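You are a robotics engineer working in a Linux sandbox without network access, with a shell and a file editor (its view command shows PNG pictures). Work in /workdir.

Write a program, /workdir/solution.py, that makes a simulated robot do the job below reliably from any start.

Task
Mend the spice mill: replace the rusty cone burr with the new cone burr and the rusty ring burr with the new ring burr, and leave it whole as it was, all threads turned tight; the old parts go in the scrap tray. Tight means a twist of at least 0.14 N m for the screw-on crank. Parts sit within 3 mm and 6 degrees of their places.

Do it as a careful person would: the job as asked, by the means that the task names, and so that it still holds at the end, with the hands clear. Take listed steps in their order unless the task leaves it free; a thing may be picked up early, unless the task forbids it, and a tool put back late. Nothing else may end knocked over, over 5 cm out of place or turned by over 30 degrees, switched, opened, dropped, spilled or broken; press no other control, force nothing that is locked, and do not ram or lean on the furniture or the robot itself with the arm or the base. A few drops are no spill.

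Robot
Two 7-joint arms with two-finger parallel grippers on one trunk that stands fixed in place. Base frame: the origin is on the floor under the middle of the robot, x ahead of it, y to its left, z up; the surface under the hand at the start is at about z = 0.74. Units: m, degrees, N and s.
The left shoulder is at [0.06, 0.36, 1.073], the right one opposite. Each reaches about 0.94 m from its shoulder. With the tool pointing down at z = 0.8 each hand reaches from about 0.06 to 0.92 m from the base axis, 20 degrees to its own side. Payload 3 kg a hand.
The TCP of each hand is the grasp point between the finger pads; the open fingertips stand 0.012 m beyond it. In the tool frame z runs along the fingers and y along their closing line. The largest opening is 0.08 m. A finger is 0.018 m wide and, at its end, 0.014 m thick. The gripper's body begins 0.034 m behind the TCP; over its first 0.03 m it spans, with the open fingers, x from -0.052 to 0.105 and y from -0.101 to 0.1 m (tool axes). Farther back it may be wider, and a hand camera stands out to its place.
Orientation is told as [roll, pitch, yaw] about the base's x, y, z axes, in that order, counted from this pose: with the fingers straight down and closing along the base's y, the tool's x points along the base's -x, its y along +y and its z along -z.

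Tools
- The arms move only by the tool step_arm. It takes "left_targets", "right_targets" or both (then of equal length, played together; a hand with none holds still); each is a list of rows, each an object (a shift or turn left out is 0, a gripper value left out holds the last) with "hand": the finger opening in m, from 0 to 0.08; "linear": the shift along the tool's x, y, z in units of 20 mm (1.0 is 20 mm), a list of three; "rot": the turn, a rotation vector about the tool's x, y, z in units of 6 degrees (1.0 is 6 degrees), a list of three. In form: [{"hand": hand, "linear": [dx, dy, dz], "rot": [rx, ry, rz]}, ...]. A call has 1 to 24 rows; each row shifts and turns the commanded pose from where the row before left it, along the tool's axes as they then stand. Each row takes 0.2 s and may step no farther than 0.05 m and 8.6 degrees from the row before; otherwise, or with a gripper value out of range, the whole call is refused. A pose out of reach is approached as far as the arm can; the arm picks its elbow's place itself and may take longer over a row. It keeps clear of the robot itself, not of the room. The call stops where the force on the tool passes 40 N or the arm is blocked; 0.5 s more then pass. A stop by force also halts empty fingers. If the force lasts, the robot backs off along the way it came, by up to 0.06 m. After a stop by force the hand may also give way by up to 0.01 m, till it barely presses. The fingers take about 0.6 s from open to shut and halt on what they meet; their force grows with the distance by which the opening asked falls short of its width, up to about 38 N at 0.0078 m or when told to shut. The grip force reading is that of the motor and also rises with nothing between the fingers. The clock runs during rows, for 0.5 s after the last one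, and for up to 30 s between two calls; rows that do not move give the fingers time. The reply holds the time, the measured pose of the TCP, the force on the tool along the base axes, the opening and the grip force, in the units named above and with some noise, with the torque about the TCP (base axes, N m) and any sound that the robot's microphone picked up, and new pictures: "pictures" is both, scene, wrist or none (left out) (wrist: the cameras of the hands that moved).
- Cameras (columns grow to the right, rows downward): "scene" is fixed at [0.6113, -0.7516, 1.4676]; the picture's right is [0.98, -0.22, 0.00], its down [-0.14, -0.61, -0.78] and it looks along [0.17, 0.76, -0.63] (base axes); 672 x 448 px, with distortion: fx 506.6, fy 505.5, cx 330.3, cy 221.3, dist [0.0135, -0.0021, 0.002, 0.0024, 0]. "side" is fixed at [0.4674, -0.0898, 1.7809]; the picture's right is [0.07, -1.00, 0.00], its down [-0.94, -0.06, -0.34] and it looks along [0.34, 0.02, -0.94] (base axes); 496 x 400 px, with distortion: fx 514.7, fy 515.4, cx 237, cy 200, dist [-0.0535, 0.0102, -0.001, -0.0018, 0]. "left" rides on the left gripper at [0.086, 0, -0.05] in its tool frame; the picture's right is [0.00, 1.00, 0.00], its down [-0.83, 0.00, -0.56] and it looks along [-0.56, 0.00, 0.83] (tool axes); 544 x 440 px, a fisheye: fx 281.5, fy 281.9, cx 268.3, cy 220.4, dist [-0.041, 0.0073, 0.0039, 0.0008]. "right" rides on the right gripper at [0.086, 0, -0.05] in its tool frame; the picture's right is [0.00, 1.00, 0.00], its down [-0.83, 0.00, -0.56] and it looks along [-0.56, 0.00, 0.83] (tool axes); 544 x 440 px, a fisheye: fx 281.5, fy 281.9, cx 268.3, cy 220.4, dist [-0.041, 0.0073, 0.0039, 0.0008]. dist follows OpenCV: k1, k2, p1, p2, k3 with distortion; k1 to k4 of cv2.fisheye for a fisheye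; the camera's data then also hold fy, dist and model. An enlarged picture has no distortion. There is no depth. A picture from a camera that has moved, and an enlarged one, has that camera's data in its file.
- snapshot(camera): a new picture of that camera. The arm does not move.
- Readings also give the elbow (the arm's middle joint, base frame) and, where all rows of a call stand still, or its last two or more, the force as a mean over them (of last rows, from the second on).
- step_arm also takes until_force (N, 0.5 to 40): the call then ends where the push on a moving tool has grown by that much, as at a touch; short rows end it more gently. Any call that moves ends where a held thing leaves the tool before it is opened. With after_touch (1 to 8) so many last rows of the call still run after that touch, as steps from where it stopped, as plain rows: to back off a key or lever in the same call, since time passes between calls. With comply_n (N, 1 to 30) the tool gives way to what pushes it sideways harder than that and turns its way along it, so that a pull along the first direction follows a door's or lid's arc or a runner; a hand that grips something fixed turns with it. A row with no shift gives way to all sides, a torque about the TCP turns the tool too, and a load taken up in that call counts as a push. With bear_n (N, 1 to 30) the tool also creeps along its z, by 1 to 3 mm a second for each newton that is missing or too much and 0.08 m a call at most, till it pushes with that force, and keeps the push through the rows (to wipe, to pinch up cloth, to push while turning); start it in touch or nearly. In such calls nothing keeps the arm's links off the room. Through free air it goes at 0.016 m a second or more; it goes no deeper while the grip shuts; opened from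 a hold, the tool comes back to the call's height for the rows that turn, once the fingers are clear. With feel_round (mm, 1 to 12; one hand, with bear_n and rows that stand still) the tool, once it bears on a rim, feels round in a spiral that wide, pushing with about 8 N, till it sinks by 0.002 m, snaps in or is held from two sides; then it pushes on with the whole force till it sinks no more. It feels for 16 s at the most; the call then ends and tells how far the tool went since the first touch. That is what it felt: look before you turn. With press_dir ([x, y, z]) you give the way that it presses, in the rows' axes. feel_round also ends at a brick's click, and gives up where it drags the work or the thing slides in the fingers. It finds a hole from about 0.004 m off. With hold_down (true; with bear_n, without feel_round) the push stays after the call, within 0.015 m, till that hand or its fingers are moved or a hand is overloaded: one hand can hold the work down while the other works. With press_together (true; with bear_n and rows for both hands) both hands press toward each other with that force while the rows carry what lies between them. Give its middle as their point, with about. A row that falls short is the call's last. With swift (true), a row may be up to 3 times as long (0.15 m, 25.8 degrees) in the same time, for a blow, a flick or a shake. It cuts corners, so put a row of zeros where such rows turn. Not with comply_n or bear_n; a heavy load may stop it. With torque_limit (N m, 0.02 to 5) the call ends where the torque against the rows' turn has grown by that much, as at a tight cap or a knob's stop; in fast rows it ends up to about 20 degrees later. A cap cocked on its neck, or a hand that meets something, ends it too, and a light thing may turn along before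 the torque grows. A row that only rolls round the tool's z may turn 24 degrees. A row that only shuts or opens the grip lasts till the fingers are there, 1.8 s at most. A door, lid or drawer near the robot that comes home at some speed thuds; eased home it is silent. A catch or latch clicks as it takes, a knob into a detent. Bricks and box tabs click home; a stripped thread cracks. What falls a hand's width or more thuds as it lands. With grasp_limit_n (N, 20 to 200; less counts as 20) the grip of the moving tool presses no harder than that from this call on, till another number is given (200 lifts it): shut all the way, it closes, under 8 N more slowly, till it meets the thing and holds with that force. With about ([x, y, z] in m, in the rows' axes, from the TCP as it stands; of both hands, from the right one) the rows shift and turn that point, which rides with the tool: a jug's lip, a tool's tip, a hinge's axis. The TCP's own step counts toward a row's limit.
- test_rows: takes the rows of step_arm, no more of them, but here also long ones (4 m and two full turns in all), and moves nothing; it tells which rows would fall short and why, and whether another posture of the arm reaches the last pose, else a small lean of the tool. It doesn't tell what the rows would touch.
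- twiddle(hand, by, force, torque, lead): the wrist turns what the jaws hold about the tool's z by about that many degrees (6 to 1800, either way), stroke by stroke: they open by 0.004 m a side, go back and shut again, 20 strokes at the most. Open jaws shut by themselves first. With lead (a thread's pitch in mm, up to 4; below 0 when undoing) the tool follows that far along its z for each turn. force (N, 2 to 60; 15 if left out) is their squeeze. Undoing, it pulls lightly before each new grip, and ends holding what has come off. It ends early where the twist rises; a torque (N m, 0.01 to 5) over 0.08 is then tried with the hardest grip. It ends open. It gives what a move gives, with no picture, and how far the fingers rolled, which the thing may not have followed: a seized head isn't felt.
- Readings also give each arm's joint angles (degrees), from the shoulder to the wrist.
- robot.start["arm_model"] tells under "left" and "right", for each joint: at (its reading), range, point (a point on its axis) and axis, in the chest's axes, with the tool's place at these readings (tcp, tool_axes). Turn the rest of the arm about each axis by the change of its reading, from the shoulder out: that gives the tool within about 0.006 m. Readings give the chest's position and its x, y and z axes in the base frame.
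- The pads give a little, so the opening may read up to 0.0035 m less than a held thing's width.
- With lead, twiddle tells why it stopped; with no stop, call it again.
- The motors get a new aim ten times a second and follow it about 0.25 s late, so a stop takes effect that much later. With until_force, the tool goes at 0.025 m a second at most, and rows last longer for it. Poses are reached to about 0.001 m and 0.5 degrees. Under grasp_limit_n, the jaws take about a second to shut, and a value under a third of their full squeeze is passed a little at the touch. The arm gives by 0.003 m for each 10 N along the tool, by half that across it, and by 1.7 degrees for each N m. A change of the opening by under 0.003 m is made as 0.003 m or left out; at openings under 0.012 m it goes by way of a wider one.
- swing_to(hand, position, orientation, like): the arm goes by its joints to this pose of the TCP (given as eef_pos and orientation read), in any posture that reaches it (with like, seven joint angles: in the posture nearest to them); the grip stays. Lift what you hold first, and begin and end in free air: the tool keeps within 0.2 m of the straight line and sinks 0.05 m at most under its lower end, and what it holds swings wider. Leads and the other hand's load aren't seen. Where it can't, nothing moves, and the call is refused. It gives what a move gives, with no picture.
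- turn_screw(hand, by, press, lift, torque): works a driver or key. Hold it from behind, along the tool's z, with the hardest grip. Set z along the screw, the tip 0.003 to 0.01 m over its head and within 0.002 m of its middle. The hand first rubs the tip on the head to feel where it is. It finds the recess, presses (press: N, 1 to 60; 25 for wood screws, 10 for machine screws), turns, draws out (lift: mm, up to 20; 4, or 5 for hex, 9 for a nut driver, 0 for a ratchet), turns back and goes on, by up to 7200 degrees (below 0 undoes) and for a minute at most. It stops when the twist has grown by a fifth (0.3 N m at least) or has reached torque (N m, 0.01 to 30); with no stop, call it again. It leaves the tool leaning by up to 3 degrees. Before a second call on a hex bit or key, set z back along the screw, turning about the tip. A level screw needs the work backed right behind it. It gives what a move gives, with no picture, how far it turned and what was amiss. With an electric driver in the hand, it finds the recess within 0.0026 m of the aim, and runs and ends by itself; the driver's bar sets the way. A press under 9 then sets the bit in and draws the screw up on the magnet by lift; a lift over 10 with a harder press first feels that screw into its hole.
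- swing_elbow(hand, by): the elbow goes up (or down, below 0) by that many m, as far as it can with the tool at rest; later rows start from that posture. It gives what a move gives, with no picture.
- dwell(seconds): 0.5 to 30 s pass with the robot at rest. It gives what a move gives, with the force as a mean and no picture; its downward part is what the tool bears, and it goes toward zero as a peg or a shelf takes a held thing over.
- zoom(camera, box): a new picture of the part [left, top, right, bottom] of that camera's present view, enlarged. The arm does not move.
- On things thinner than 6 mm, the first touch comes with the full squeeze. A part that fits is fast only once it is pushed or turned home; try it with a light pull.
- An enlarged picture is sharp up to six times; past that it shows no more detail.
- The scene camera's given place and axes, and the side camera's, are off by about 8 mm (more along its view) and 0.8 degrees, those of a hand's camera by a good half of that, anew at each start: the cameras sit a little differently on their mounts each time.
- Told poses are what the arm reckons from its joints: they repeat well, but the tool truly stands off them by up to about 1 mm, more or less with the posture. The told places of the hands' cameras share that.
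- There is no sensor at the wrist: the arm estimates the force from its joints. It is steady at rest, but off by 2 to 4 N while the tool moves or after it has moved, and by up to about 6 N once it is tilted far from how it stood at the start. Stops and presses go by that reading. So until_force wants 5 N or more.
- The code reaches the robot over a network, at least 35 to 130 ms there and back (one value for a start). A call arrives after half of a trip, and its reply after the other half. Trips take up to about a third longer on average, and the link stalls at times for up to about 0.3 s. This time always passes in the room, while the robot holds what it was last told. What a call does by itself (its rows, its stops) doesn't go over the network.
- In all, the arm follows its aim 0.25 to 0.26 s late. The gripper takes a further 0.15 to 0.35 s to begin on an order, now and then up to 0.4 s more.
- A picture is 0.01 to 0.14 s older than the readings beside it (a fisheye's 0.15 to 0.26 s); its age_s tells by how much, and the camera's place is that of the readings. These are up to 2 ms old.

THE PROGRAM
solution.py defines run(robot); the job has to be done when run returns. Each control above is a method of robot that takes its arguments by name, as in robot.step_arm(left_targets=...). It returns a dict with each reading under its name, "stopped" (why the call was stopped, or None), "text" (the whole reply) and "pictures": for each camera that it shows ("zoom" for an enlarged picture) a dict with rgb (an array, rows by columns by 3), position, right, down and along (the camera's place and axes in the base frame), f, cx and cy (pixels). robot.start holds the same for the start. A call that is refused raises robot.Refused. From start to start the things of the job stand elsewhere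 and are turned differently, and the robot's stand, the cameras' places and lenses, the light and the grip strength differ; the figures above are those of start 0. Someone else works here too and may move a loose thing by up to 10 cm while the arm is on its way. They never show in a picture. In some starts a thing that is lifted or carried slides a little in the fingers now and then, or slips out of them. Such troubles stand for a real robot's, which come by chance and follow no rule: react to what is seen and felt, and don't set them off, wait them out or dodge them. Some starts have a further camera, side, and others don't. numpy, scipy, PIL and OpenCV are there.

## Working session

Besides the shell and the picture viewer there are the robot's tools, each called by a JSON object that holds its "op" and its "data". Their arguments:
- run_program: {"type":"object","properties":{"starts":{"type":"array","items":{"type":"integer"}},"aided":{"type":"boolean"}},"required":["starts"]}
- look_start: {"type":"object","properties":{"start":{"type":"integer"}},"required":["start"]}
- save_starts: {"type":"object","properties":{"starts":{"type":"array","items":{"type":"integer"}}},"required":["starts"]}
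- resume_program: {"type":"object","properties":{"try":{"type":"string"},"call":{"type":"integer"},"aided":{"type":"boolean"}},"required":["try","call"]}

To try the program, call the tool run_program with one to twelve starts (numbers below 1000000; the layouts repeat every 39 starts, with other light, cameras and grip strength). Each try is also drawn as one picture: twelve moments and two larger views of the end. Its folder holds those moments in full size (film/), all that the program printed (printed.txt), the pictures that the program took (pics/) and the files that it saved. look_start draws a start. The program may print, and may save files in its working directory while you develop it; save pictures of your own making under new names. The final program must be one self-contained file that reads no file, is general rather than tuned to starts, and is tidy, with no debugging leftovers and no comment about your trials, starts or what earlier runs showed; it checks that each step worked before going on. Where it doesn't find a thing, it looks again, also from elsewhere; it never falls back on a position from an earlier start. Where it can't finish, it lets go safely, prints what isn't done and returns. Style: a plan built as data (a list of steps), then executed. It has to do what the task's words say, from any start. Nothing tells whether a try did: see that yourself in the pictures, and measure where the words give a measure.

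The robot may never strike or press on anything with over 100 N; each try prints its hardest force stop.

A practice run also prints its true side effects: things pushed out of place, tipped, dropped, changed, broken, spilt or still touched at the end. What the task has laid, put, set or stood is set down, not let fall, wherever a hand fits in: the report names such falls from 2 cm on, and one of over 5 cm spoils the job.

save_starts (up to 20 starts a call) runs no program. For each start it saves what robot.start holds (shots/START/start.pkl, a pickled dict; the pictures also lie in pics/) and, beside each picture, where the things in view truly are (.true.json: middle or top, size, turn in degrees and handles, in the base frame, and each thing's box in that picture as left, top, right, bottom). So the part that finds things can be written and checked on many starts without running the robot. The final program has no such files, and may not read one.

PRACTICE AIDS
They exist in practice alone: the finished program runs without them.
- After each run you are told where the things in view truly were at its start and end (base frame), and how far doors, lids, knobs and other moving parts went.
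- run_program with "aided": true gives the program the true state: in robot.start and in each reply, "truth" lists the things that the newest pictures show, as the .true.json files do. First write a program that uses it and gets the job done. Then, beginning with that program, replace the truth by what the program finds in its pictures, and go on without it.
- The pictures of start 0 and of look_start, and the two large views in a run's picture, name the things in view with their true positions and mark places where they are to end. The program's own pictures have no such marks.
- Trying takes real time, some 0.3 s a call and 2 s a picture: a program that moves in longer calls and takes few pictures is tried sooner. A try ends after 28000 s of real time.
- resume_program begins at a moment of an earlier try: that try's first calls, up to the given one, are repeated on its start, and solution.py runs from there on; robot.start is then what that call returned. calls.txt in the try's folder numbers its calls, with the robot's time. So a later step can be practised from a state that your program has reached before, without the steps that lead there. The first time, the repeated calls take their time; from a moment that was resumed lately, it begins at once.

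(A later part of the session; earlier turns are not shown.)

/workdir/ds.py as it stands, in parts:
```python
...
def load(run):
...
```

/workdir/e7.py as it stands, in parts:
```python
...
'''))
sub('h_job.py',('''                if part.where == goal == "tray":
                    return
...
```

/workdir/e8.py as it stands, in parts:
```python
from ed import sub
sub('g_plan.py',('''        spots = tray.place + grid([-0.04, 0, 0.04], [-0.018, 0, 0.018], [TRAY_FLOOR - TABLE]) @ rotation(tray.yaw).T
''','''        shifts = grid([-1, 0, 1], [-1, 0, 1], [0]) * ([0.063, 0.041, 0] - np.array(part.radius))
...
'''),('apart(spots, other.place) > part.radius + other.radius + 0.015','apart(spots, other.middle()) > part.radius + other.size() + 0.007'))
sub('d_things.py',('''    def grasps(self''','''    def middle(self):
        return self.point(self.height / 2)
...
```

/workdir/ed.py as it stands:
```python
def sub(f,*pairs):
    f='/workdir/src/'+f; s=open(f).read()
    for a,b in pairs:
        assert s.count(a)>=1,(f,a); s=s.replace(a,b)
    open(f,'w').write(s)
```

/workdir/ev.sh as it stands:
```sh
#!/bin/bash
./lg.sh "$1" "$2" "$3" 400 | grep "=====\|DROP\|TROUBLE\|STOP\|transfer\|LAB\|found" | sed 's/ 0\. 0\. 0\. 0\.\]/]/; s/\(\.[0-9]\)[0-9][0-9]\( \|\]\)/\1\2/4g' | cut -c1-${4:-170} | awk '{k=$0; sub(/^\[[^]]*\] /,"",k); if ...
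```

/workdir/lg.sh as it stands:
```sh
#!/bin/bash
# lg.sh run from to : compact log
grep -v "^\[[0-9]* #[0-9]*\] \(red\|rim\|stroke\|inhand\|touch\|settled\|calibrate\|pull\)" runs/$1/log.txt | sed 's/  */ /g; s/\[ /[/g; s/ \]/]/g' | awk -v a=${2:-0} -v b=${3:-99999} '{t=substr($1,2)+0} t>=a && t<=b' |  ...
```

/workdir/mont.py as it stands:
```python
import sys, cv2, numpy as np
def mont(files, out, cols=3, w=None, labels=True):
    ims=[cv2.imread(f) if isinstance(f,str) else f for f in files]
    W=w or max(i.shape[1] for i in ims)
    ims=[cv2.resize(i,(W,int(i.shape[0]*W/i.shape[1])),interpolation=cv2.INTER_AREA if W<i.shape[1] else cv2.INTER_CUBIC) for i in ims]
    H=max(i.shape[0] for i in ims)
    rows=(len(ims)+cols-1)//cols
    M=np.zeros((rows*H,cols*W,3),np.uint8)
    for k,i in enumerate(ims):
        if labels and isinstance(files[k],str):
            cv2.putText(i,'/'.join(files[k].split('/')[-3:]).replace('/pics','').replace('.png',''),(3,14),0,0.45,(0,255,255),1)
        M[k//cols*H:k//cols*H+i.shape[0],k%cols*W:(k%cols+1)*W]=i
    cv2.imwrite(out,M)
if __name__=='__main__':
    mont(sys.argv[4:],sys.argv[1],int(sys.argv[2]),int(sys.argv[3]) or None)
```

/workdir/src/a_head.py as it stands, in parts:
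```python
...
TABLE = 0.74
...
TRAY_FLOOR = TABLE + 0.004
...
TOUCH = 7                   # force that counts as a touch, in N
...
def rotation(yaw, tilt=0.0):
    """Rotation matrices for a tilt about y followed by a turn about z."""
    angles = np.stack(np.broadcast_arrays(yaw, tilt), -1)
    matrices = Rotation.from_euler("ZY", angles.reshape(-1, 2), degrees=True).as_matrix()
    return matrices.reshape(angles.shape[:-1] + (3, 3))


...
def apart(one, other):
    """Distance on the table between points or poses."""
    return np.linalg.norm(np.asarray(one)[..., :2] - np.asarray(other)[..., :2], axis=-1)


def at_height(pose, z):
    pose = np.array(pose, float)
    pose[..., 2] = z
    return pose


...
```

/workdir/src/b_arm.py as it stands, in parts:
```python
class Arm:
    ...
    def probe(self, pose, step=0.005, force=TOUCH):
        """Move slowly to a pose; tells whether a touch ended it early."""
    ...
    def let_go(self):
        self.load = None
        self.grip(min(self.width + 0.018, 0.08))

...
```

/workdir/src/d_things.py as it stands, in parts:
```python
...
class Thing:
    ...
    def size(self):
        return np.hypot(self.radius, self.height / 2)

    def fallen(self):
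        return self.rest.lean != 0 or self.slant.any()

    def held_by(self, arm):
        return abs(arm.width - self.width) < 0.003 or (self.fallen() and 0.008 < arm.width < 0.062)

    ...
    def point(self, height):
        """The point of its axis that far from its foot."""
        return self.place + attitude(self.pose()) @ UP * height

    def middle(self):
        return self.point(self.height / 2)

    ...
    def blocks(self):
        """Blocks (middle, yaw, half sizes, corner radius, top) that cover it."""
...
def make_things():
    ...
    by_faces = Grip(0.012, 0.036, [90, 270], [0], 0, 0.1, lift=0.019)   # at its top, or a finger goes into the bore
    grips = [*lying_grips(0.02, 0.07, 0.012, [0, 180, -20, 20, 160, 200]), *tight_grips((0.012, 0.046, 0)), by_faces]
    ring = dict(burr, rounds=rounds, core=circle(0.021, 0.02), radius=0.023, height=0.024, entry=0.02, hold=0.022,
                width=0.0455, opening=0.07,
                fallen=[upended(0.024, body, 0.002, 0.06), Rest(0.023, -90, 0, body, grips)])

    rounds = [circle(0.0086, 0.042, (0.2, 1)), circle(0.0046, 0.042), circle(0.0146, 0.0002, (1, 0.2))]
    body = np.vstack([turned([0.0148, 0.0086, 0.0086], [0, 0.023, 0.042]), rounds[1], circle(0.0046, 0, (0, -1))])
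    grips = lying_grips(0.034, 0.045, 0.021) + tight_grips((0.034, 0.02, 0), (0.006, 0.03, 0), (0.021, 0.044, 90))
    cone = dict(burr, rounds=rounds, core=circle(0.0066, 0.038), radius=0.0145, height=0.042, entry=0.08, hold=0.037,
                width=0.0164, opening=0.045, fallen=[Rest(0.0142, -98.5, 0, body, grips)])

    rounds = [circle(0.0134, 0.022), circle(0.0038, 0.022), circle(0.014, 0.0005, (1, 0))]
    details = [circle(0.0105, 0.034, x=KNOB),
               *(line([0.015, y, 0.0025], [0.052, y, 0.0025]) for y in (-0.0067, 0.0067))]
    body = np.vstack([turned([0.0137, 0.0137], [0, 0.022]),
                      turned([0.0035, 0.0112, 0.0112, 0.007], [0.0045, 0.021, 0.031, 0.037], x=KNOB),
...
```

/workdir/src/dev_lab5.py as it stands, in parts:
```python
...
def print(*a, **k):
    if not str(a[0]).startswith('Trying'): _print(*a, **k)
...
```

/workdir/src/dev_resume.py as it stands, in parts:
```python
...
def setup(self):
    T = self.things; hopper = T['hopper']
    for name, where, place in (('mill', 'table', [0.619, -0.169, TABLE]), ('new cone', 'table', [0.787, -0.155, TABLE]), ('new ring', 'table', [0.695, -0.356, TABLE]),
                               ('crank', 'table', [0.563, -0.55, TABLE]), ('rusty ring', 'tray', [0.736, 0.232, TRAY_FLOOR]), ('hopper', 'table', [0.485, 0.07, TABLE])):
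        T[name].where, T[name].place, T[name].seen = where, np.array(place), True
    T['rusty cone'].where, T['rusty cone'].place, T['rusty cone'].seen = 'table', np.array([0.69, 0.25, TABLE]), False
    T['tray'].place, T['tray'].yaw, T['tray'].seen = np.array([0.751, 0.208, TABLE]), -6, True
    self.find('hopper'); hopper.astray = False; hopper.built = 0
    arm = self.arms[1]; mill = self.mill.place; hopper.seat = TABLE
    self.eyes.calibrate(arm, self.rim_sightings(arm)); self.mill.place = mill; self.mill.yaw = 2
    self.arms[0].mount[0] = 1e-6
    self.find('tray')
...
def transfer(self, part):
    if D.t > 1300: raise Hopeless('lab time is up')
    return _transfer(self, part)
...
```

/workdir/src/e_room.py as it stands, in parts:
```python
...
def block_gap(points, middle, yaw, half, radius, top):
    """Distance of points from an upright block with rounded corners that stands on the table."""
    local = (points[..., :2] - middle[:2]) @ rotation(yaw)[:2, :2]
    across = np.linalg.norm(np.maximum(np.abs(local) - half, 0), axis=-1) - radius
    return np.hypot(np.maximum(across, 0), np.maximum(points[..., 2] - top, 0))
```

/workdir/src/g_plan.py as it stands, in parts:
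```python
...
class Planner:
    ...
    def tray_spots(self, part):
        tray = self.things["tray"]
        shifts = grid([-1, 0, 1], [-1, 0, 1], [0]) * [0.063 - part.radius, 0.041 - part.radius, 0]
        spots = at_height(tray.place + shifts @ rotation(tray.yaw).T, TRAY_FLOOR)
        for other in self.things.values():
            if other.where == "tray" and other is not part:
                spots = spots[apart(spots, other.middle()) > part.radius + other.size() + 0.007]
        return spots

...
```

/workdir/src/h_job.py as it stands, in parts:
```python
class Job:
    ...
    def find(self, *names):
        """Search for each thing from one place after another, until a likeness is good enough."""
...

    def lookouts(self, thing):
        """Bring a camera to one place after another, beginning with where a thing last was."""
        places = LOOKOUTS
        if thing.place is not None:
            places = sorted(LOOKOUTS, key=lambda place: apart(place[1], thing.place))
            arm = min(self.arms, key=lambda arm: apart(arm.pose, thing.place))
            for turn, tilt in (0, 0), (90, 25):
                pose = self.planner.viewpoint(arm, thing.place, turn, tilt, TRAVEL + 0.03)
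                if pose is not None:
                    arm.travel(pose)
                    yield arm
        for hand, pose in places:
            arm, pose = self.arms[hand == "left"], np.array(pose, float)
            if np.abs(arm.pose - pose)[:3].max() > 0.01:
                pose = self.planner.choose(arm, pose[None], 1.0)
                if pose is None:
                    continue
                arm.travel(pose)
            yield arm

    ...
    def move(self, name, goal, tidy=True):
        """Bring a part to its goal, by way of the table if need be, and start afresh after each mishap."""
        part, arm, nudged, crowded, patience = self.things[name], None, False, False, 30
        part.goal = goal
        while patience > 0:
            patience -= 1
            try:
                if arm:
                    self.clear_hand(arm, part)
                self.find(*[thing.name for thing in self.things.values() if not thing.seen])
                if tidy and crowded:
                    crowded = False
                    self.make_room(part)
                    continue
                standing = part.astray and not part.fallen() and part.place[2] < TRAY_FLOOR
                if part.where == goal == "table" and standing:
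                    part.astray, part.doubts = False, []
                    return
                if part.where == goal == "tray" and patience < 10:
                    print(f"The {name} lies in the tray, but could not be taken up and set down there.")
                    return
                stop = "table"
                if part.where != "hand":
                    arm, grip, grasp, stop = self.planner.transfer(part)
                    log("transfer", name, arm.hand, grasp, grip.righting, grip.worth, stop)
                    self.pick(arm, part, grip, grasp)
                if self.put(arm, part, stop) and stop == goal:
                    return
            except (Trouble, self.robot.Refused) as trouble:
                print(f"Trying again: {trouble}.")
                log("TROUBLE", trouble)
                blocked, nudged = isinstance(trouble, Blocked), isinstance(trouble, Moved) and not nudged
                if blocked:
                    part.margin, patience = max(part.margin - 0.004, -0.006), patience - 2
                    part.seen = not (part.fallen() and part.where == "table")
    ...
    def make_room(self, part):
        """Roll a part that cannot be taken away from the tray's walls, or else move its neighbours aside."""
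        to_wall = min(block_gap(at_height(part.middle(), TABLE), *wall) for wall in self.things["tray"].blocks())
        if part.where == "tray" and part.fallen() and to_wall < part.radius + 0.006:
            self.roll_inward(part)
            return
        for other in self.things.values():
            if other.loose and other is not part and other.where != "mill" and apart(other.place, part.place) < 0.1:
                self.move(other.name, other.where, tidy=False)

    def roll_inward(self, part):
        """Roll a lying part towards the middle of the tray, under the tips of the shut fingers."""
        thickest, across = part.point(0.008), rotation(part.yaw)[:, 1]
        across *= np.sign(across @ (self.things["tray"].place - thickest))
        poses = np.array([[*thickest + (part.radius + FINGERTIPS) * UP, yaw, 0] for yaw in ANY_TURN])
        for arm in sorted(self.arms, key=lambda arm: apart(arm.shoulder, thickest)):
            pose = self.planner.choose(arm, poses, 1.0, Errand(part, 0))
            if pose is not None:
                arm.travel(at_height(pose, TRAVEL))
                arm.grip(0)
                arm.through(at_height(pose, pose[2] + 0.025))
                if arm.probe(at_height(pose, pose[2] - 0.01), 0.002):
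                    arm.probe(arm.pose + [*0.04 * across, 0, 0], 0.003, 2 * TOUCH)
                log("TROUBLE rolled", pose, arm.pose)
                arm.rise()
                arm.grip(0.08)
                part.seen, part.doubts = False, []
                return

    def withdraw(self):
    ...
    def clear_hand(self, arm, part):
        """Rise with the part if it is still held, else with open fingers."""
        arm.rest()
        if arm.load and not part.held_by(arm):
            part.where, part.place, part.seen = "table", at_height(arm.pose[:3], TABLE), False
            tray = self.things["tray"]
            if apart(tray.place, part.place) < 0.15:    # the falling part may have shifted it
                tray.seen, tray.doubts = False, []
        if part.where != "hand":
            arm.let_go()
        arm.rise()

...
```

```bash
cd /workdir; ./ev.sh 054_start29 0 3000 170; ./lg.sh 054_start29 600 1322 150 | grep -v " find " | grep "sight\|put" | head -50;  python3 - <<'E'
import json,glob,numpy as np
out=[]
for f in sorted(glob.glob('runs/054_start29/pics/*zoom.json'), key=lambda f:int(f.split('/')[-1].split('_')[0])):
    d=json.load(open(f)); p=np.array(d['position']); a=np.array(d['along'])
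    import cv2
    im=cv2.imread(f.replace('.json','.png')).astype(int); red=((im[...,2]>2.2*im[...,1])&(im[...,2]>90)).mean()
    if red>0.15: out.append(f.replace('.json','.png'))
print(len(out)); out=out[::max(1,len(out)//16)][:20]; open('/tmp/l','w').write(' '.join(out))
E
python3 mont.py m1.png 5 300 $(cat /tmp/l)
```

```text
[484 #7] found hopper table 0.79 [0.487 0.074 0.74 -0.795]
[522 #22] found tray table 0.53 [0.751 0.207 0.74 -6.12]
[624 #94] found rusty cone tray 0.42 [0.726 0.254 0.754 -6.7 -98.5 0. 0. 0.]
[624 #94] TROUBLE no arm can take the rusty cone
[649 #103] TROUBLE rolled [0.719 0.255 0.781 -50. 0.] [0.7 0.2 0.8 -49.7 0.]
[792 #202] found rusty cone tray 0.37 [0.724 0.241 0.758 -27.3 -98.5 0. 0. 0.]
[792 #202] TROUBLE no arm can take the rusty cone
[818 #211] TROUBLE rolled [0.717 0.244 0.785 0. 0.] [0.6 0.21 0.8 -0.2 0.2]
[850 #235] found rusty cone tray 0.62 [0.701 0.221 0.758 -76.5 -98.5 0. 0. 0.]
[850 #235] TROUBLE no arm can take the rusty cone
[872 #241] TROUBLE rolled [0.699 0.228 0.785 -170. 0.] [0.7 0.2 0.7 -169.7 0.2]
[908 #264] found rusty cone tray 0.64 [0.701 0.221 0.758 -75.8 -98.5 0. 0. 0.]
[908 #264] TROUBLE no arm can take the rusty cone
[929 #270] TROUBLE rolled [0.699 0.228 0.785 -170. 0.] [0.7 0.2 0.7 -170. -0.2]
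[940 #277] found rusty cone tray 0.72 [0.71 0.222 0.758 -70.675 -98.5 0. 0. 0.]
[940 #277] TROUBLE no arm can take the rusty cone
[940 #277] TROUBLE no arm can take the rusty ring
   x2
[940 #277] transfer rusty ring left [0.736 0.232 0.766 -40. 0.] 0 0.08 tray
[962 #287] TROUBLE the hand met something on its way to the rusty ring
[969 #293] found rusty ring tray 0.65 [0.746 0.233 0.744 0.]
[969 #293] transfer rusty ring left [0.746 0.233 0.766 -50. 0.] 0 0.08 tray
[985 #301] TROUBLE the hand met something on its way to the rusty ring
[1018 #327] found rusty ring tray 0.56 [0.747 0.234 0.746 0. 0. 0. -0.1 -0.0]
[1018 #327] transfer rusty ring left [0.747 0.234 0.768 -50. -22.] 0 0.15 table
[1046 #336] TROUBLE the rusty ring is not in the left hand
[1053 #342] found rusty ring tray 0.65 [0.796 0.192 0.744 0.]
[1053 #342] transfer rusty ring left [0.796 0.192 0.766 -160. 45.] 0 1.0 tray
[1078 #354] TROUBLE the hand met something on its way to the rusty ring
[1116 #381] found rusty ring tray 0.57 [0.797 0.191 0.744 0.]
[1116 #381] transfer rusty ring left [0.797 0.191 0.766 -160. 22.] 0 0.6 tray
[1145 #391] TROUBLE the hand met something on its way to the rusty ring
[1311 #489] found rusty ring tray 0.37 [0.798 0.19 0.744 0.]
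[1311 #489] STOPPED Traceback (most recent call last):
 arm, grip, grasp, stop = self.planner.transfer(part)
 File "solution.py", line 1462, in transfer
[953 #280] sight rusty ring 0.82 [9.63 1.458 0. 0. 0. 0. 0. 0.]
[958 #284] sight rusty ring 0.62 [0.166 -0.062 0. 0. 0. 0. 0. 0.]
[978 #296] sight rusty ring 0.79 [-0.062 -0.093 0. 0. 0. 0. 0. 0.]
[981 #298] sight rusty ring 0.64 [0.276 0.37 0. 0. 0. 0. 0. 0.]
[1037 #330] sight rusty ring 0.79 [0.45 -0.676 -0.952 0. 0. 0. 0.128 0.036]
[1039 #332] sight rusty ring 0.61 [-0.35 0.83 0.303 0. 0. 0. 0. 0.]
[1066 #345] sight rusty ring 0.84 [-0.554 0.715 0. 0. 0. 0. 0. 0.]
[1071 #349] sight rusty ring 0.71 [0.339 -0.444 0. 0. 0. 0. 0. 0.]
[1136 #384] sight rusty ring 0.79 [0.235 -0.093 0. 0. 0. 0. 0. 0.]
[1140 #388] sight rusty ring 0.65 [0. -0.454 0. 0. 0. 0. 0. 0.]
95
```

View /workdir/m1.png

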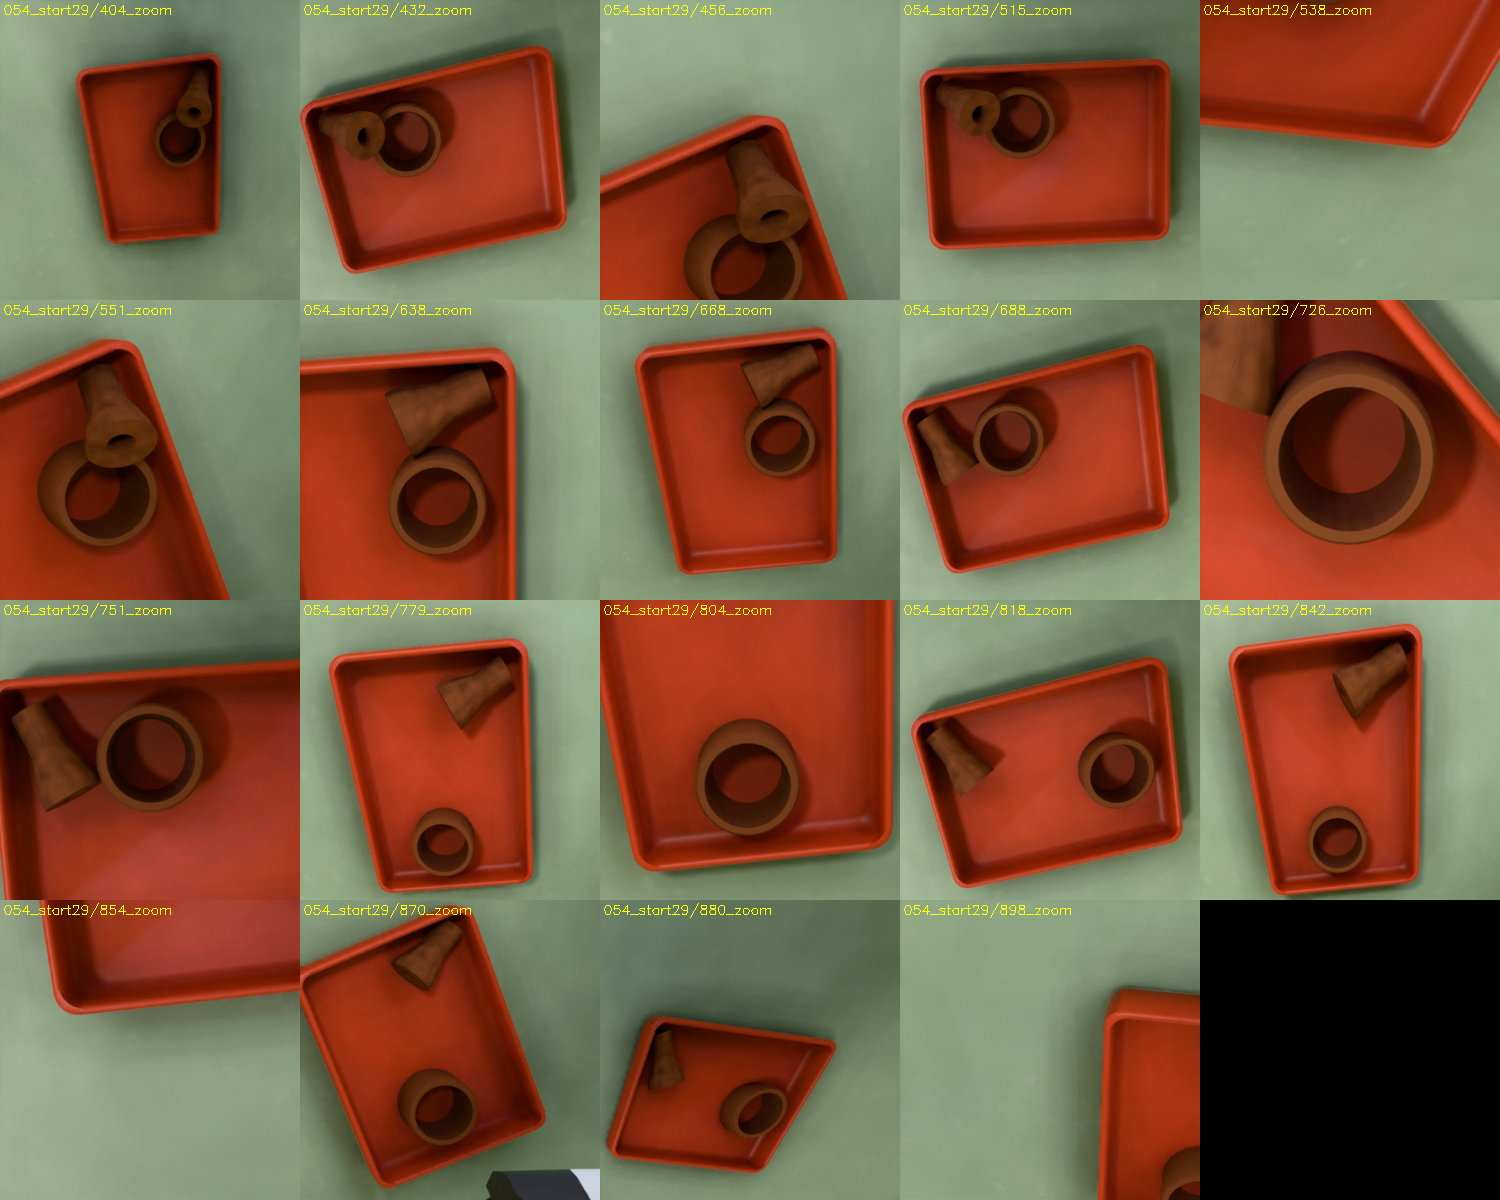

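```bash
cd /workdir; python3 - <<'E'
from ed import sub
sub('d_things.py',
("""    def held_by(self, arm):
""","""    def disturb(self):
        \"\"\"Note that it may have been shifted.\"\"\"
        self.seen, self.doubts = False, []

    def held_by(self, arm):
"""))
sub('g_plan.py',
("""                spots = spots[apart(spots, other.middle()) > part.radius + other.size() + 0.007]
""","""                away = apart(spots, other.middle())
                spots = spots[away > max(part.radius + other.size() + 0.007, 0.85 * away.max() * other.astray)]
"""))
sub('h_job.py',
("""        part, arm, nudged, crowded, patience = self.things[name], None, False, False, 30
""","""        part, arm, nudged, crowded, patience = self.things[name], None, False, False, 36 if tidy else 16
"""),
("""                self.find(*[thing.name for thing in self.things.values() if not thing.seen])
                if tidy and crowded:""","""                self.find_lost()
                if tidy and crowded:"""),
("""                    print(f"The {name} lies in the tray, but could not be taken up and set down there.")
""","""                    print(f"The {name} could not be taken up and set down again; it is left as it lies in the tray.")
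"""),
("""    def lookouts(self, thing):
""","""    def find_lost(self):
        self.find(*[thing.name for thing in self.things.values() if not thing.seen])

    def lookouts(self, thing):
"""),
("""        \"\"\"Roll a part that cannot be taken away from the tray's walls, or else move its neighbours aside.\"\"\"
        to_wall = min(block_gap(at_height(part.middle(), TABLE), *wall) for wall in self.things["tray"].blocks())
        if part.where == "tray" and part.fallen() and to_wall < part.radius + 0.006:
            self.roll_inward(part)
            return
        for other in self.things.values():
            if other.loose and other is not part and other.where != "mill" and apart(other.place, part.place) < 0.1:
                self.move(other.name, other.where, tidy=False)
""","""        \"\"\"Move the neighbours of a part that cannot be taken aside, and roll it away from the tray's walls.\"\"\"
        near = 0.065 if part.where == "tray" else 0.1
        for other in self.things.values():
            if other.loose and other is not part and other.where != "mill" and apart(other.place, part.place) < near:
                self.move(other.name, other.where, tidy=False)
                part.disturb()
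        self.find_lost()
        to_wall = min(block_gap(at_height(part.middle(), TABLE), *wall) for wall in self.things["tray"].blocks())
        if part.where == "tray" and part.fallen() and to_wall < part.size():
            self.roll_inward(part)
"""),
("""        thickest, across = part.point(0.008), rotation(part.yaw)[:, 1]
        across *= np.sign(across @ (self.things["tray"].place - thickest))
""","""        tray, thickest, across = self.things["tray"], part.point(0.008), rotation(part.yaw)[:, 1]
        across *= np.sign(across @ (tray.place - thickest))
"""),
("arm.probe(arm.pose + [*0.04 * across, 0, 0], 0.003, 2 * TOUCH)","arm.probe(arm.pose + [*0.03 * across, 0, 0], 0.003, 2 * TOUCH)"),
("""                part.seen, part.doubts = False, []
                return
""","""                part.disturb()
                tray.disturb()
                return
"""),
("""            tray = self.things["tray"]
            if apart(tray.place, part.place) < 0.15:    # the falling part may have shifted it
                tray.seen, tray.doubts = False, []
        if part.where != "hand":
            arm.let_go()
""","""        if part.where != "hand":
            arm.let_go()
            if part.where != "mill" and apart(self.things["tray"].place, part.place) < 0.15:
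                self.things["tray"].disturb()
"""))
E
sed -i 's/D.t > 1300/D.t > 1500/' src/dev_resume.py; ./mk dev_resume.py
```

```text
1474 ../solution.py
```

```bash
cd /workdir; python3 - <<'E'
from ed import sub
sub('g_plan.py',("0.85 * away.max() * other.astray","0.85 * other.astray * away.max(initial=0)"))
sub('h_job.py',("""tidy=False)
                part.disturb()
""","""tidy=False)
                if part.fallen():
                    part.disturb()
"""))
E
./mk dev_resume.py
```

```text
1475 ../solution.py
```

{"op": "resume_program", "data": {"try": "045_start29", "call": 328}}

```text
start 29: the program ran to its end; ended at 1228 s after 569 calls; force stops 0; side effects: cm cone worn was dropped, not set down; picture: runs/055_start29/film.png
truly, at the start (base frame, m): spice mill middle [0.616, -0.169, 0.824], turned -88.0 degrees; new cone burr middle [0.787, -0.155, 0.761], turned 88.0 degrees; new ring burr middle [0.695, -0.356, 0.752], turned 51.0 degrees; hopper middle [0.619, -0.169, 0.865], turned -88.0 degrees; screw-on crank middle [0.649, -0.168, 0.915], turned -88.0 degrees; rusty cone burr middle [0.619, -0.169, 0.849], turned -88.0 degrees; rusty ring burr middle [0.619, -0.169, 0.84], turned -88.0 degrees; scrap top [0.725, 0.22, 0.744], turned -90.0 degrees; scrap tray middle [0.725, 0.22, 0.752], turned -90.0 degrees
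truly, at the end (base frame, m): spice mill middle [0.616, -0.169, 0.824], turned -88.0 degrees; new cone burr middle [0.787, -0.155, 0.761], turned 88.0 degrees; new ring burr middle [0.695, -0.356, 0.752], turned 51.0 degrees; hopper middle [0.486, 0.07, 0.771], turned 180.0 degrees; screw-on crank middle [0.564, -0.554, 0.759], turned -165.0 degrees; rusty cone burr middle [0.71, 0.251, 0.755], turned -125.0 degrees; rusty ring burr middle [0.795, 0.203, 0.756], turned -8.0 degrees; scrap top [0.754, 0.209, 0.744], turned -97.0 degrees
Trying again: no arm can take the rusty cone.
Trying again: the hand met something on its way to the rusty cone.
Trying again: the hand met something on its way to the rusty cone.
Trying again: no arm can take the rusty cone.
Trying again: no arm can take the rusty cone.
Trying again: no arm can take the rusty cone.
Trying again: no arm can take the rusty cone.
Trying again: no arm can take the rusty cone.
The rusty cone could not be taken up and set down again; it is left as it lies in the tray.
The mill is mended.
```

```bash
cd /workdir; ./lg.sh 055_start29 600 1322 150 | grep -v " find " | head -70;  python3 - <<'E'
import json,glob,numpy as np
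out=[]
for f in sorted(glob.glob('runs/055_start29/pics/*zoom.json'), key=lambda f:int(f.split('/')[-1].split('_')[0])):
    import cv2
    im=cv2.imread(f.replace('.json','.png')).astype(int); red=((im[...,2]>2.2*im[...,1])&(im[...,2]>90)).mean()
    if red>0.15 and int(f.split('/')[-1].split('_')[0])>500: out.append(f.replace('.json','.png'))
print(len(out)); out=out[::max(1,len(out)//18)][:20]; open('/tmp/l','w').write(' '.join(out))
E
python3 mont.py m1.png 5 300 $(cat /tmp/l)
```

```text
[663 #120] found rusty cone tray 0.41 [0.725 0.255 0.758 -2.434 -98.5 0. 0. 0.]
[663 #120] TROUBLE no arm can take the rusty cone
[674 #123] transfer rusty ring left [0.736 0.232 0.766 -60. 0.] 0 0.08 tray
[679 #126] sight rusty ring 0.67 [2.432 -0.37 0. 0. 0. 0. 0. 0.]
[684 #130] sight rusty ring 0.54 [-0.104 -0.062 0. 0. 0. 0. 0. 0.]
[695 #137] put rusty ring tray [0.791 0.203 0.766 0. 0.]
[699 #139] sight tray 0.68 [1.705 -0.785 0. 0.032 0. 0. 0. 0.]
[713 #150] sight rusty ring 0.62 [1.938 0. 0. 0. 0. 0. 0. 0.]
[717 #154] found rusty cone tray 0.66 [0.722 0.238 0.758 -35.543 -98.5 0. 0. 0.]
[734 #160] TROUBLE rolled [0.716 0.242 0.785 -10. 0.] [0.699 0.217 0.782 -10.3 0.]
[739 #165] found tray table 0.76 [0.753 0.206 0.74 -6.43 0. 0. 0. 0.]
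[742 #169] found rusty cone tray 0.6 [0.718 0.231 0.758 -42.696 -98.5 0. 0. 0.]
[742 #169] transfer rusty cone left [0.714 0.235 0.758 -42.696 -22.] 0 0.1 table
[751 #172] sight rusty cone 0.52 [0.289 -0.487 0. -1.387 0. 0. 0. 0.]
[755 #175] sight rusty cone 0.35 [0.785 0.367 0. 2.379 0. 0. 0. 0.]
[759 #178] TROUBLE the hand met something on its way to the rusty cone
[766 #184] found tray table 0.7 [0.755 0.211 0.74 -6.936 0. 0. 0. 0.]
[836 #239] found rusty cone tray 0.46 [0.72 0.231 0.758 -43.701 -98.5 0. 0. 0.]
[836 #239] transfer rusty cone left [0.715 0.235 0.758 -43.701 0.] 0 0.1 table
[851 #242] sight rusty cone 0.71 [0.788 0.317 0. 0.553 0. 0. 0. 0.]
[854 #244] sight rusty cone 0.54 [-0.415 0.648 0. 0.436 0. 0. 0. 0.]
[858 #247] TROUBLE the hand met something on its way to the rusty cone
[865 #253] found tray table 0.77 [0.756 0.209 0.74 -7.252 0. 0. 0. 0.]
[998 #348] found rusty cone tray 0.31 [0.72 0.231 0.758 -46.203 -98.5 0. 0. 0.]
[1021 #357] TROUBLE rolled [0.715 0.236 0.785 0. 0.] [0.737 0.258 0.782 0. 0.2]
[1030 #365] found tray table 0.76 [0.756 0.208 0.74 -7.252 0. 0. 0. 0.]
[1033 #369] found rusty cone tray 0.69 [0.728 0.237 0.758 -41.729 -98.5 0. 0. 0.]
[1033 #369] TROUBLE no arm can take the rusty cone
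[1043 #375] found tray table 0.74 [0.756 0.208 0.74 -7.22 0. 0. 0. 0.]
[1057 #381] TROUBLE rolled [0.722 0.242 0.785 -10. 0.] [0.703 0.22 0.782 -9.9 -0.2]
[1067 #389] found tray table 0.76 [0.756 0.208 0.74 -7.22 0. 0. 0. 0.]
[1069 #393] found rusty cone tray 0.72 [0.727 0.237 0.758 -41.853 -98.5 0. 0. 0.]
[1069 #393] TROUBLE no arm can take the rusty cone
[1079 #399] found tray table 0.75 [0.756 0.209 0.74 -7.14 0. 0. 0. 0.]
[1094 #405] TROUBLE rolled [0.721 0.242 0.785 -10. 0.] [0.702 0.219 0.782 -10. 0.2]
[1103 #413] found tray table 0.76 [0.756 0.208 0.74 -7.193 0. 0. 0. 0.]
[1105 #417] found rusty cone tray 0.71 [0.727 0.237 0.758 -42.54 -98.5 0. 0. 0.]
[1105 #417] TROUBLE no arm can take the rusty cone
[1116 #423] found tray table 0.77 [0.756 0.208 0.74 -7.193 0. 0. 0. 0.]
[1130 #429] TROUBLE rolled [0.721 0.242 0.785 -10. 0.] [0.702 0.219 0.782 -10.1 0.2]
[1140 #437] found tray table 0.74 [0.756 0.208 0.74 -7.145 0. 0. 0. 0.]
[1142 #441] found rusty cone tray 0.72 [0.727 0.237 0.758 -42.587 -98.5 0. 0. 0.]
[1142 #441] TROUBLE no arm can take the rusty cone
[1153 #447] found tray table 0.77 [0.756 0.208 0.74 -7.246 0. 0. 0. 0.]
[1167 #453] TROUBLE rolled [0.721 0.242 0.785 -10. 0.] [0.701 0.22 0.782 -10. 0.]
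[1177 #461] found tray table 0.77 [0.756 0.208 0.74 -7.326 0. 0. 0. 0.]
[1179 #465] found rusty cone tray 0.72 [0.727 0.237 0.758 -41.863 -98.5 0. 0. 0.]
[1179 #465] TROUBLE no arm can take the rusty cone
[1190 #471] found tray table 0.75 [0.756 0.208 0.74 -7.19 0. 0. 0. 0.]
[1204 #477] TROUBLE rolled [0.721 0.242 0.785 -10. 0.] [0.702 0.219 0.782 -10.1 0.]
[1213 #485] found tray table 0.76 [0.756 0.208 0.74 -7.246 0. 0. 0. 0.]
[1216 #489] found rusty cone tray 0.71 [0.727 0.237 0.758 -41.877 -98.5 0. 0. 0.]
63
```

View /workdir/m1.png

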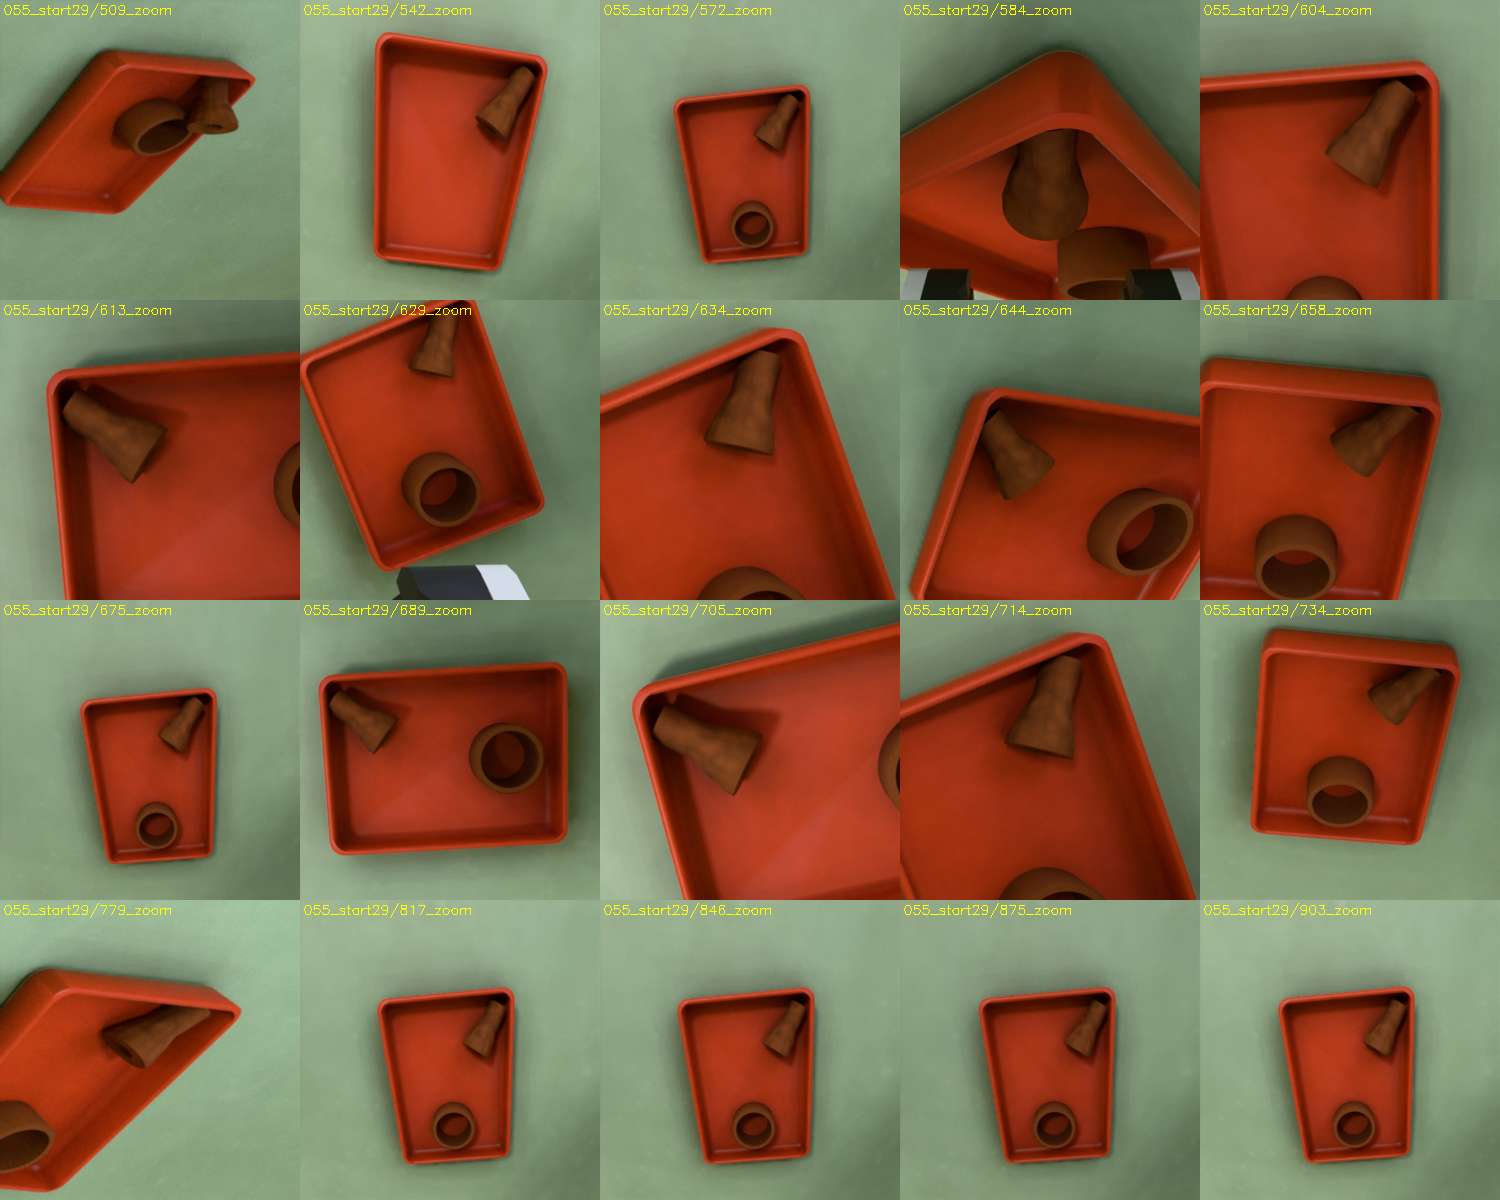

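```bash
cd /workdir; grep -n "tight_grips" src/d_things.py; awk '$2>1030 && $2<1046' runs/055_start29/calls.txt | tr '\n' ';'; python3 - <<'E'
from ed import sub
sub('d_things.py',("(0.006, 0.03, 0)","(-0.001, 0.028, 0)"))
sub('h_job.py',
("""        to_wall = min(block_gap(at_height(part.middle(), TABLE), *wall) for wall in self.things["tray"].blocks())
        if part.where == "tray" and part.fallen() and to_wall < part.size():
""","""        to_wall = min(block_gap(at_height(part.point(0.008), TABLE), *wall) for wall in self.things["tray"].blocks())
        if part.where == "tray" and part.fallen() and to_wall < part.radius + 0.01:
"""))
sub('dev_resume.py',("[0.736, 0.232, TRAY_FLOOR]","[0.795, 0.203, TRAY_FLOOR]"),("D.t > 1500","D.t > 1750"))
E
./mk dev_resume.py
```

```text
92:def tight_grips(*ways):
113:    grips = [*lying_grips(0.02, 0.07, 0.012, [0, 180, -20, 20, 160, 200]), *tight_grips((0.012, 0.046, 0)), by_faces]
120:    grips = lying_grips(0.034, 0.045, 0.021) + tight_grips((0.034, 0.02, 0), (0.006, 0.03, 0), (0.021, 0.044, 90))
745 1030.3 s step_arm;746 1030.4 s snapshot;747 1030.6 s zoom;748 1031.0 s test_rows;749 1032.6 s step_arm;750 1032.7 s snapshot;751 1033.1 s zoom;752 1034.4 s zoom;753 1038.9 s step_arm;754 1040.1 s step_arm;755 1041.3 s step_arm;756 1041.5 s test_rows;757 1043.1 s step_arm;758 1043.2 s snapshot;759 1043.4 s zoom;760 1044.0 s test_rows;761 1045.6 s step_arm;1475 ../solution.py
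```

{"op": "resume_program", "data": {"try": "055_start29", "call": 749}}

```text
start 29: the program ran to its end; ended at 1573 s after 375 calls; force stops 0; side effects: none; picture: runs/056_start29/film.png
truly, at the start (base frame, m): spice mill middle [0.616, -0.169, 0.824], turned -88.0 degrees; new cone burr middle [0.787, -0.155, 0.761], turned 88.0 degrees; new ring burr middle [0.695, -0.356, 0.752], turned 51.0 degrees; hopper middle [0.619, -0.169, 0.865], turned -88.0 degrees; screw-on crank middle [0.649, -0.168, 0.915], turned -88.0 degrees; rusty cone burr middle [0.619, -0.169, 0.849], turned -88.0 degrees; rusty ring burr middle [0.619, -0.169, 0.84], turned -88.0 degrees; scrap top [0.725, 0.22, 0.744], turned -90.0 degrees; scrap tray middle [0.725, 0.22, 0.752], turned -90.0 degrees
truly, at the end (base frame, m): 
Trying again: no arm can take the rusty cone.
Trying again: the hand met something on its way to the rusty cone.
Trying again: the right arm was stopped: stopped in row 5 (right hand): the held thing left the tool; the commanded pose is now the measured one.
Stopped: the rusty cone is not to be found. Not done:
('move', 'rusty cone', 'tray')
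('withdraw',)
```

```bash
cd /workdir; ./lg.sh 056_start29 1030 1600 150 | grep -v " find " | head -50; ./lg.sh 056_start29 1250 1600 150 | grep " find " | tail -30
```

```text
[1041 #7] found hopper table 0.81 [0.487 0.074 0.74 -0.875 0. 0. 0. 0.]
[1079 #22] found tray table 0.61 [0.755 0.209 0.74 -7.162 0. 0. 0. 0.]
[1089 #29] found rusty cone tray 0.72 [0.727 0.237 0.758 -41.186 -98.5 0. 0. 0.]
[1089 #29] TROUBLE no arm can take the rusty cone
[1089 #29] transfer rusty cone left [0.728 0.236 0.758 -41.186 -22.] 0 0.1 table
[1100 #32] sight rusty cone 0.49 [1.021 0.245 0. 1.034 0. 0. 0. 0.]
[1104 #35] sight rusty cone 0.37 [-0.492 0.177 0. -0.812 0. 0. 0. 0.]
[1110 #40] TROUBLE the hand met something on its way to the rusty cone
[1117 #46] found tray table 0.73 [0.762 0.214 0.74 -7.603 0. 0. 0. 0.]
[1158 #79] found rusty cone tray 0.54 [0.731 0.239 0.758 -42.218 -98.5 0. 0. 0.]
[1158 #79] transfer rusty cone left [0.731 0.238 0.758 -42.218 0.] 0 0.1 table
[1172 #82] sight rusty cone 0.66 [0. -0.353 0. -1.641 0. 0. 0. 0.]
[1175 #85] sight rusty cone 0.67 [-0.1 1.433 0. 1.423 0. 0. 0. 0.]
[1187 #92] put rusty cone table [0.59 0.035 0.777 -60. 0.]
[1212 #106] found rusty cone table 0.85 [0.591 0.036 0.754 -59.423 -98.5 0. 0. 0.]
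[1220 #109] transfer rusty cone right [0.591 0.035 0.754 -59.423 25.] 0 0.1 table
[1225 #112] sight rusty cone 0.61 [0.472 4.08 0. 0.111 0. 0. 0. 0.]
[1229 #115] sight rusty cone 0.72 [0.194 2.066 -10.176 1.041 2.181 0. 0. 0.]
[1241 #122] put rusty cone table [0.59 0.035 0.777 0. 25.]
[1267 #136] found rusty cone table 0.64 [0.585 0.037 0.754 3.869 -98.5 0. 0. 0.]
[1267 #136] transfer rusty cone right [0.585 0.037 0.754 3.869 25.] 0 0.1 table
[1274 #139] sight rusty cone 0.61 [-1.08 0.785 0. 0.37 0. 0. 0. 0.]
[1276 #141] sight rusty cone 0.72 [-0.172 1.013 -9.326 -0.615 1.505 0. 0. 0.]
[1286 #146] put rusty cone table [0.59 0.035 0.777 0. 25.]
[1309 #160] found rusty cone table 0.65 [0.584 0.035 0.754 4.769 -98.5 0. 0. 0.]
[1309 #160] transfer rusty cone right [0.585 0.035 0.754 4.769 25.] 0 0.1 table
[1317 #163] sight rusty cone 0.63 [-1.073 1.292 0. 0.075 0. 0. 0. 0.]
[1319 #165] sight rusty cone 0.54 [0.315 1.457 0. -0.168 0. 0. 0. 0.]
[1330 #171] put rusty cone table [0.59 0.035 0.777 -0. 25.]
[1354 #185] found rusty cone table 0.66 [0.588 0.037 0.754 4.296 -98.5 0. 0. 0.]
[1354 #185] transfer rusty cone right [0.589 0.037 0.754 4.296 25.] 0 0.1 table
[1361 #188] sight rusty cone 0.64 [-0.747 0.691 0. -0.055 0. 0. 0. 0.]
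[1363 #190] sight rusty cone 0.54 [-0.488 1.01 -3.198 -1.605 10.733 0. 0. 0.]
[1375 #197] put rusty cone table [0.59 0.035 0.777 0. 25.]
[1398 #211] found rusty cone table 0.63 [0.587 0.037 0.754 6.055 -98.5 0. 0. 0.]
[1398 #211] transfer rusty cone right [0.588 0.037 0.754 6.055 25.] 0 0.1 table
[1406 #214] sight rusty cone 0.61 [-1.467 0.804 0. 0.208 0. 0. 0. 0.]
[1411 #218] sight rusty cone 0.58 [0.305 0.623 0. -2.093 0. 0. 0. 0.]
[1421 #225] STOP step_arm stopped in row 5 (right hand): the held thing left the tool; the commanded pose is now the
[1421 #225] TROUBLE the right arm was stopped: stopped in row 5 (right hand): the held thing left the tool; the commanded pose is now the measured one
[1561 #325] STOPPED Traceback (most recent call last):
[1267 #136] find rusty cone table [0.57 0.028 0.74] 0.64 [0.585 0.037 0.754 3.869 -98.5 0. 0. 0.]
[1309 #160] find rusty cone table [0.574 0.028 0.74] 0.65 [0.584 0.035 0.754 4.769 -98.5 0. 0. 0.]
[1354 #185] find rusty cone table [0.574 0.028 0.74] 0.66 [0.588 0.037 0.754 4.296 -98.5 0. 0. 0.]
[1398 #211] find rusty cone table [0.574 0.028 0.74] 0.63 [0.587 0.037 0.754 6.055 -98.5 0. 0. 0.]
[1428 #232] find rusty cone table [0.906 0.028 0.74] 0.4 [0.925 0.02 0.754 94.21 -98.5 0. 0. 0.]
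[1437 #239] find rusty cone table [0.886 0.008 0.74] 0.4 [0.926 0.012 0.754 86.462 -98.5 0. 0. 0.]
[1452 #248] find rusty cone table [0.562 0.088 0.74] 0.37 [0.526 0.055 0.734 -8.894 -76.177 0. 0. 0.]
[1485 #269] find rusty cone table [0.582 0.024 0.74] 0.36 [0.568 0.005 0.754 -120.748 -98.5 0. 0. 0.]
[1485 #273] find rusty cone table [0.586 0.038 0.74] 0.36 [0.568 0.005 0.754 -121.761 -98.5 0. 0. 0.]
[1541 #313] find rusty cone table [0.85 -0.376 0.74] 0.35 [0.891 -0.354 0.754 -83.641 -98.5 0. 0. 0.]
[1552 #316] find rusty cone table [0.586 0.032 0.74] 0.36 [0.596 0.049 0.755 59.068 -84.423 0. 0. 0.]
[1552 #319] find rusty cone table [0.586 0.038 0.74] 0.36 [0.6 0.056 0.747 58.426 -86.211 0. 0. 0.]
```

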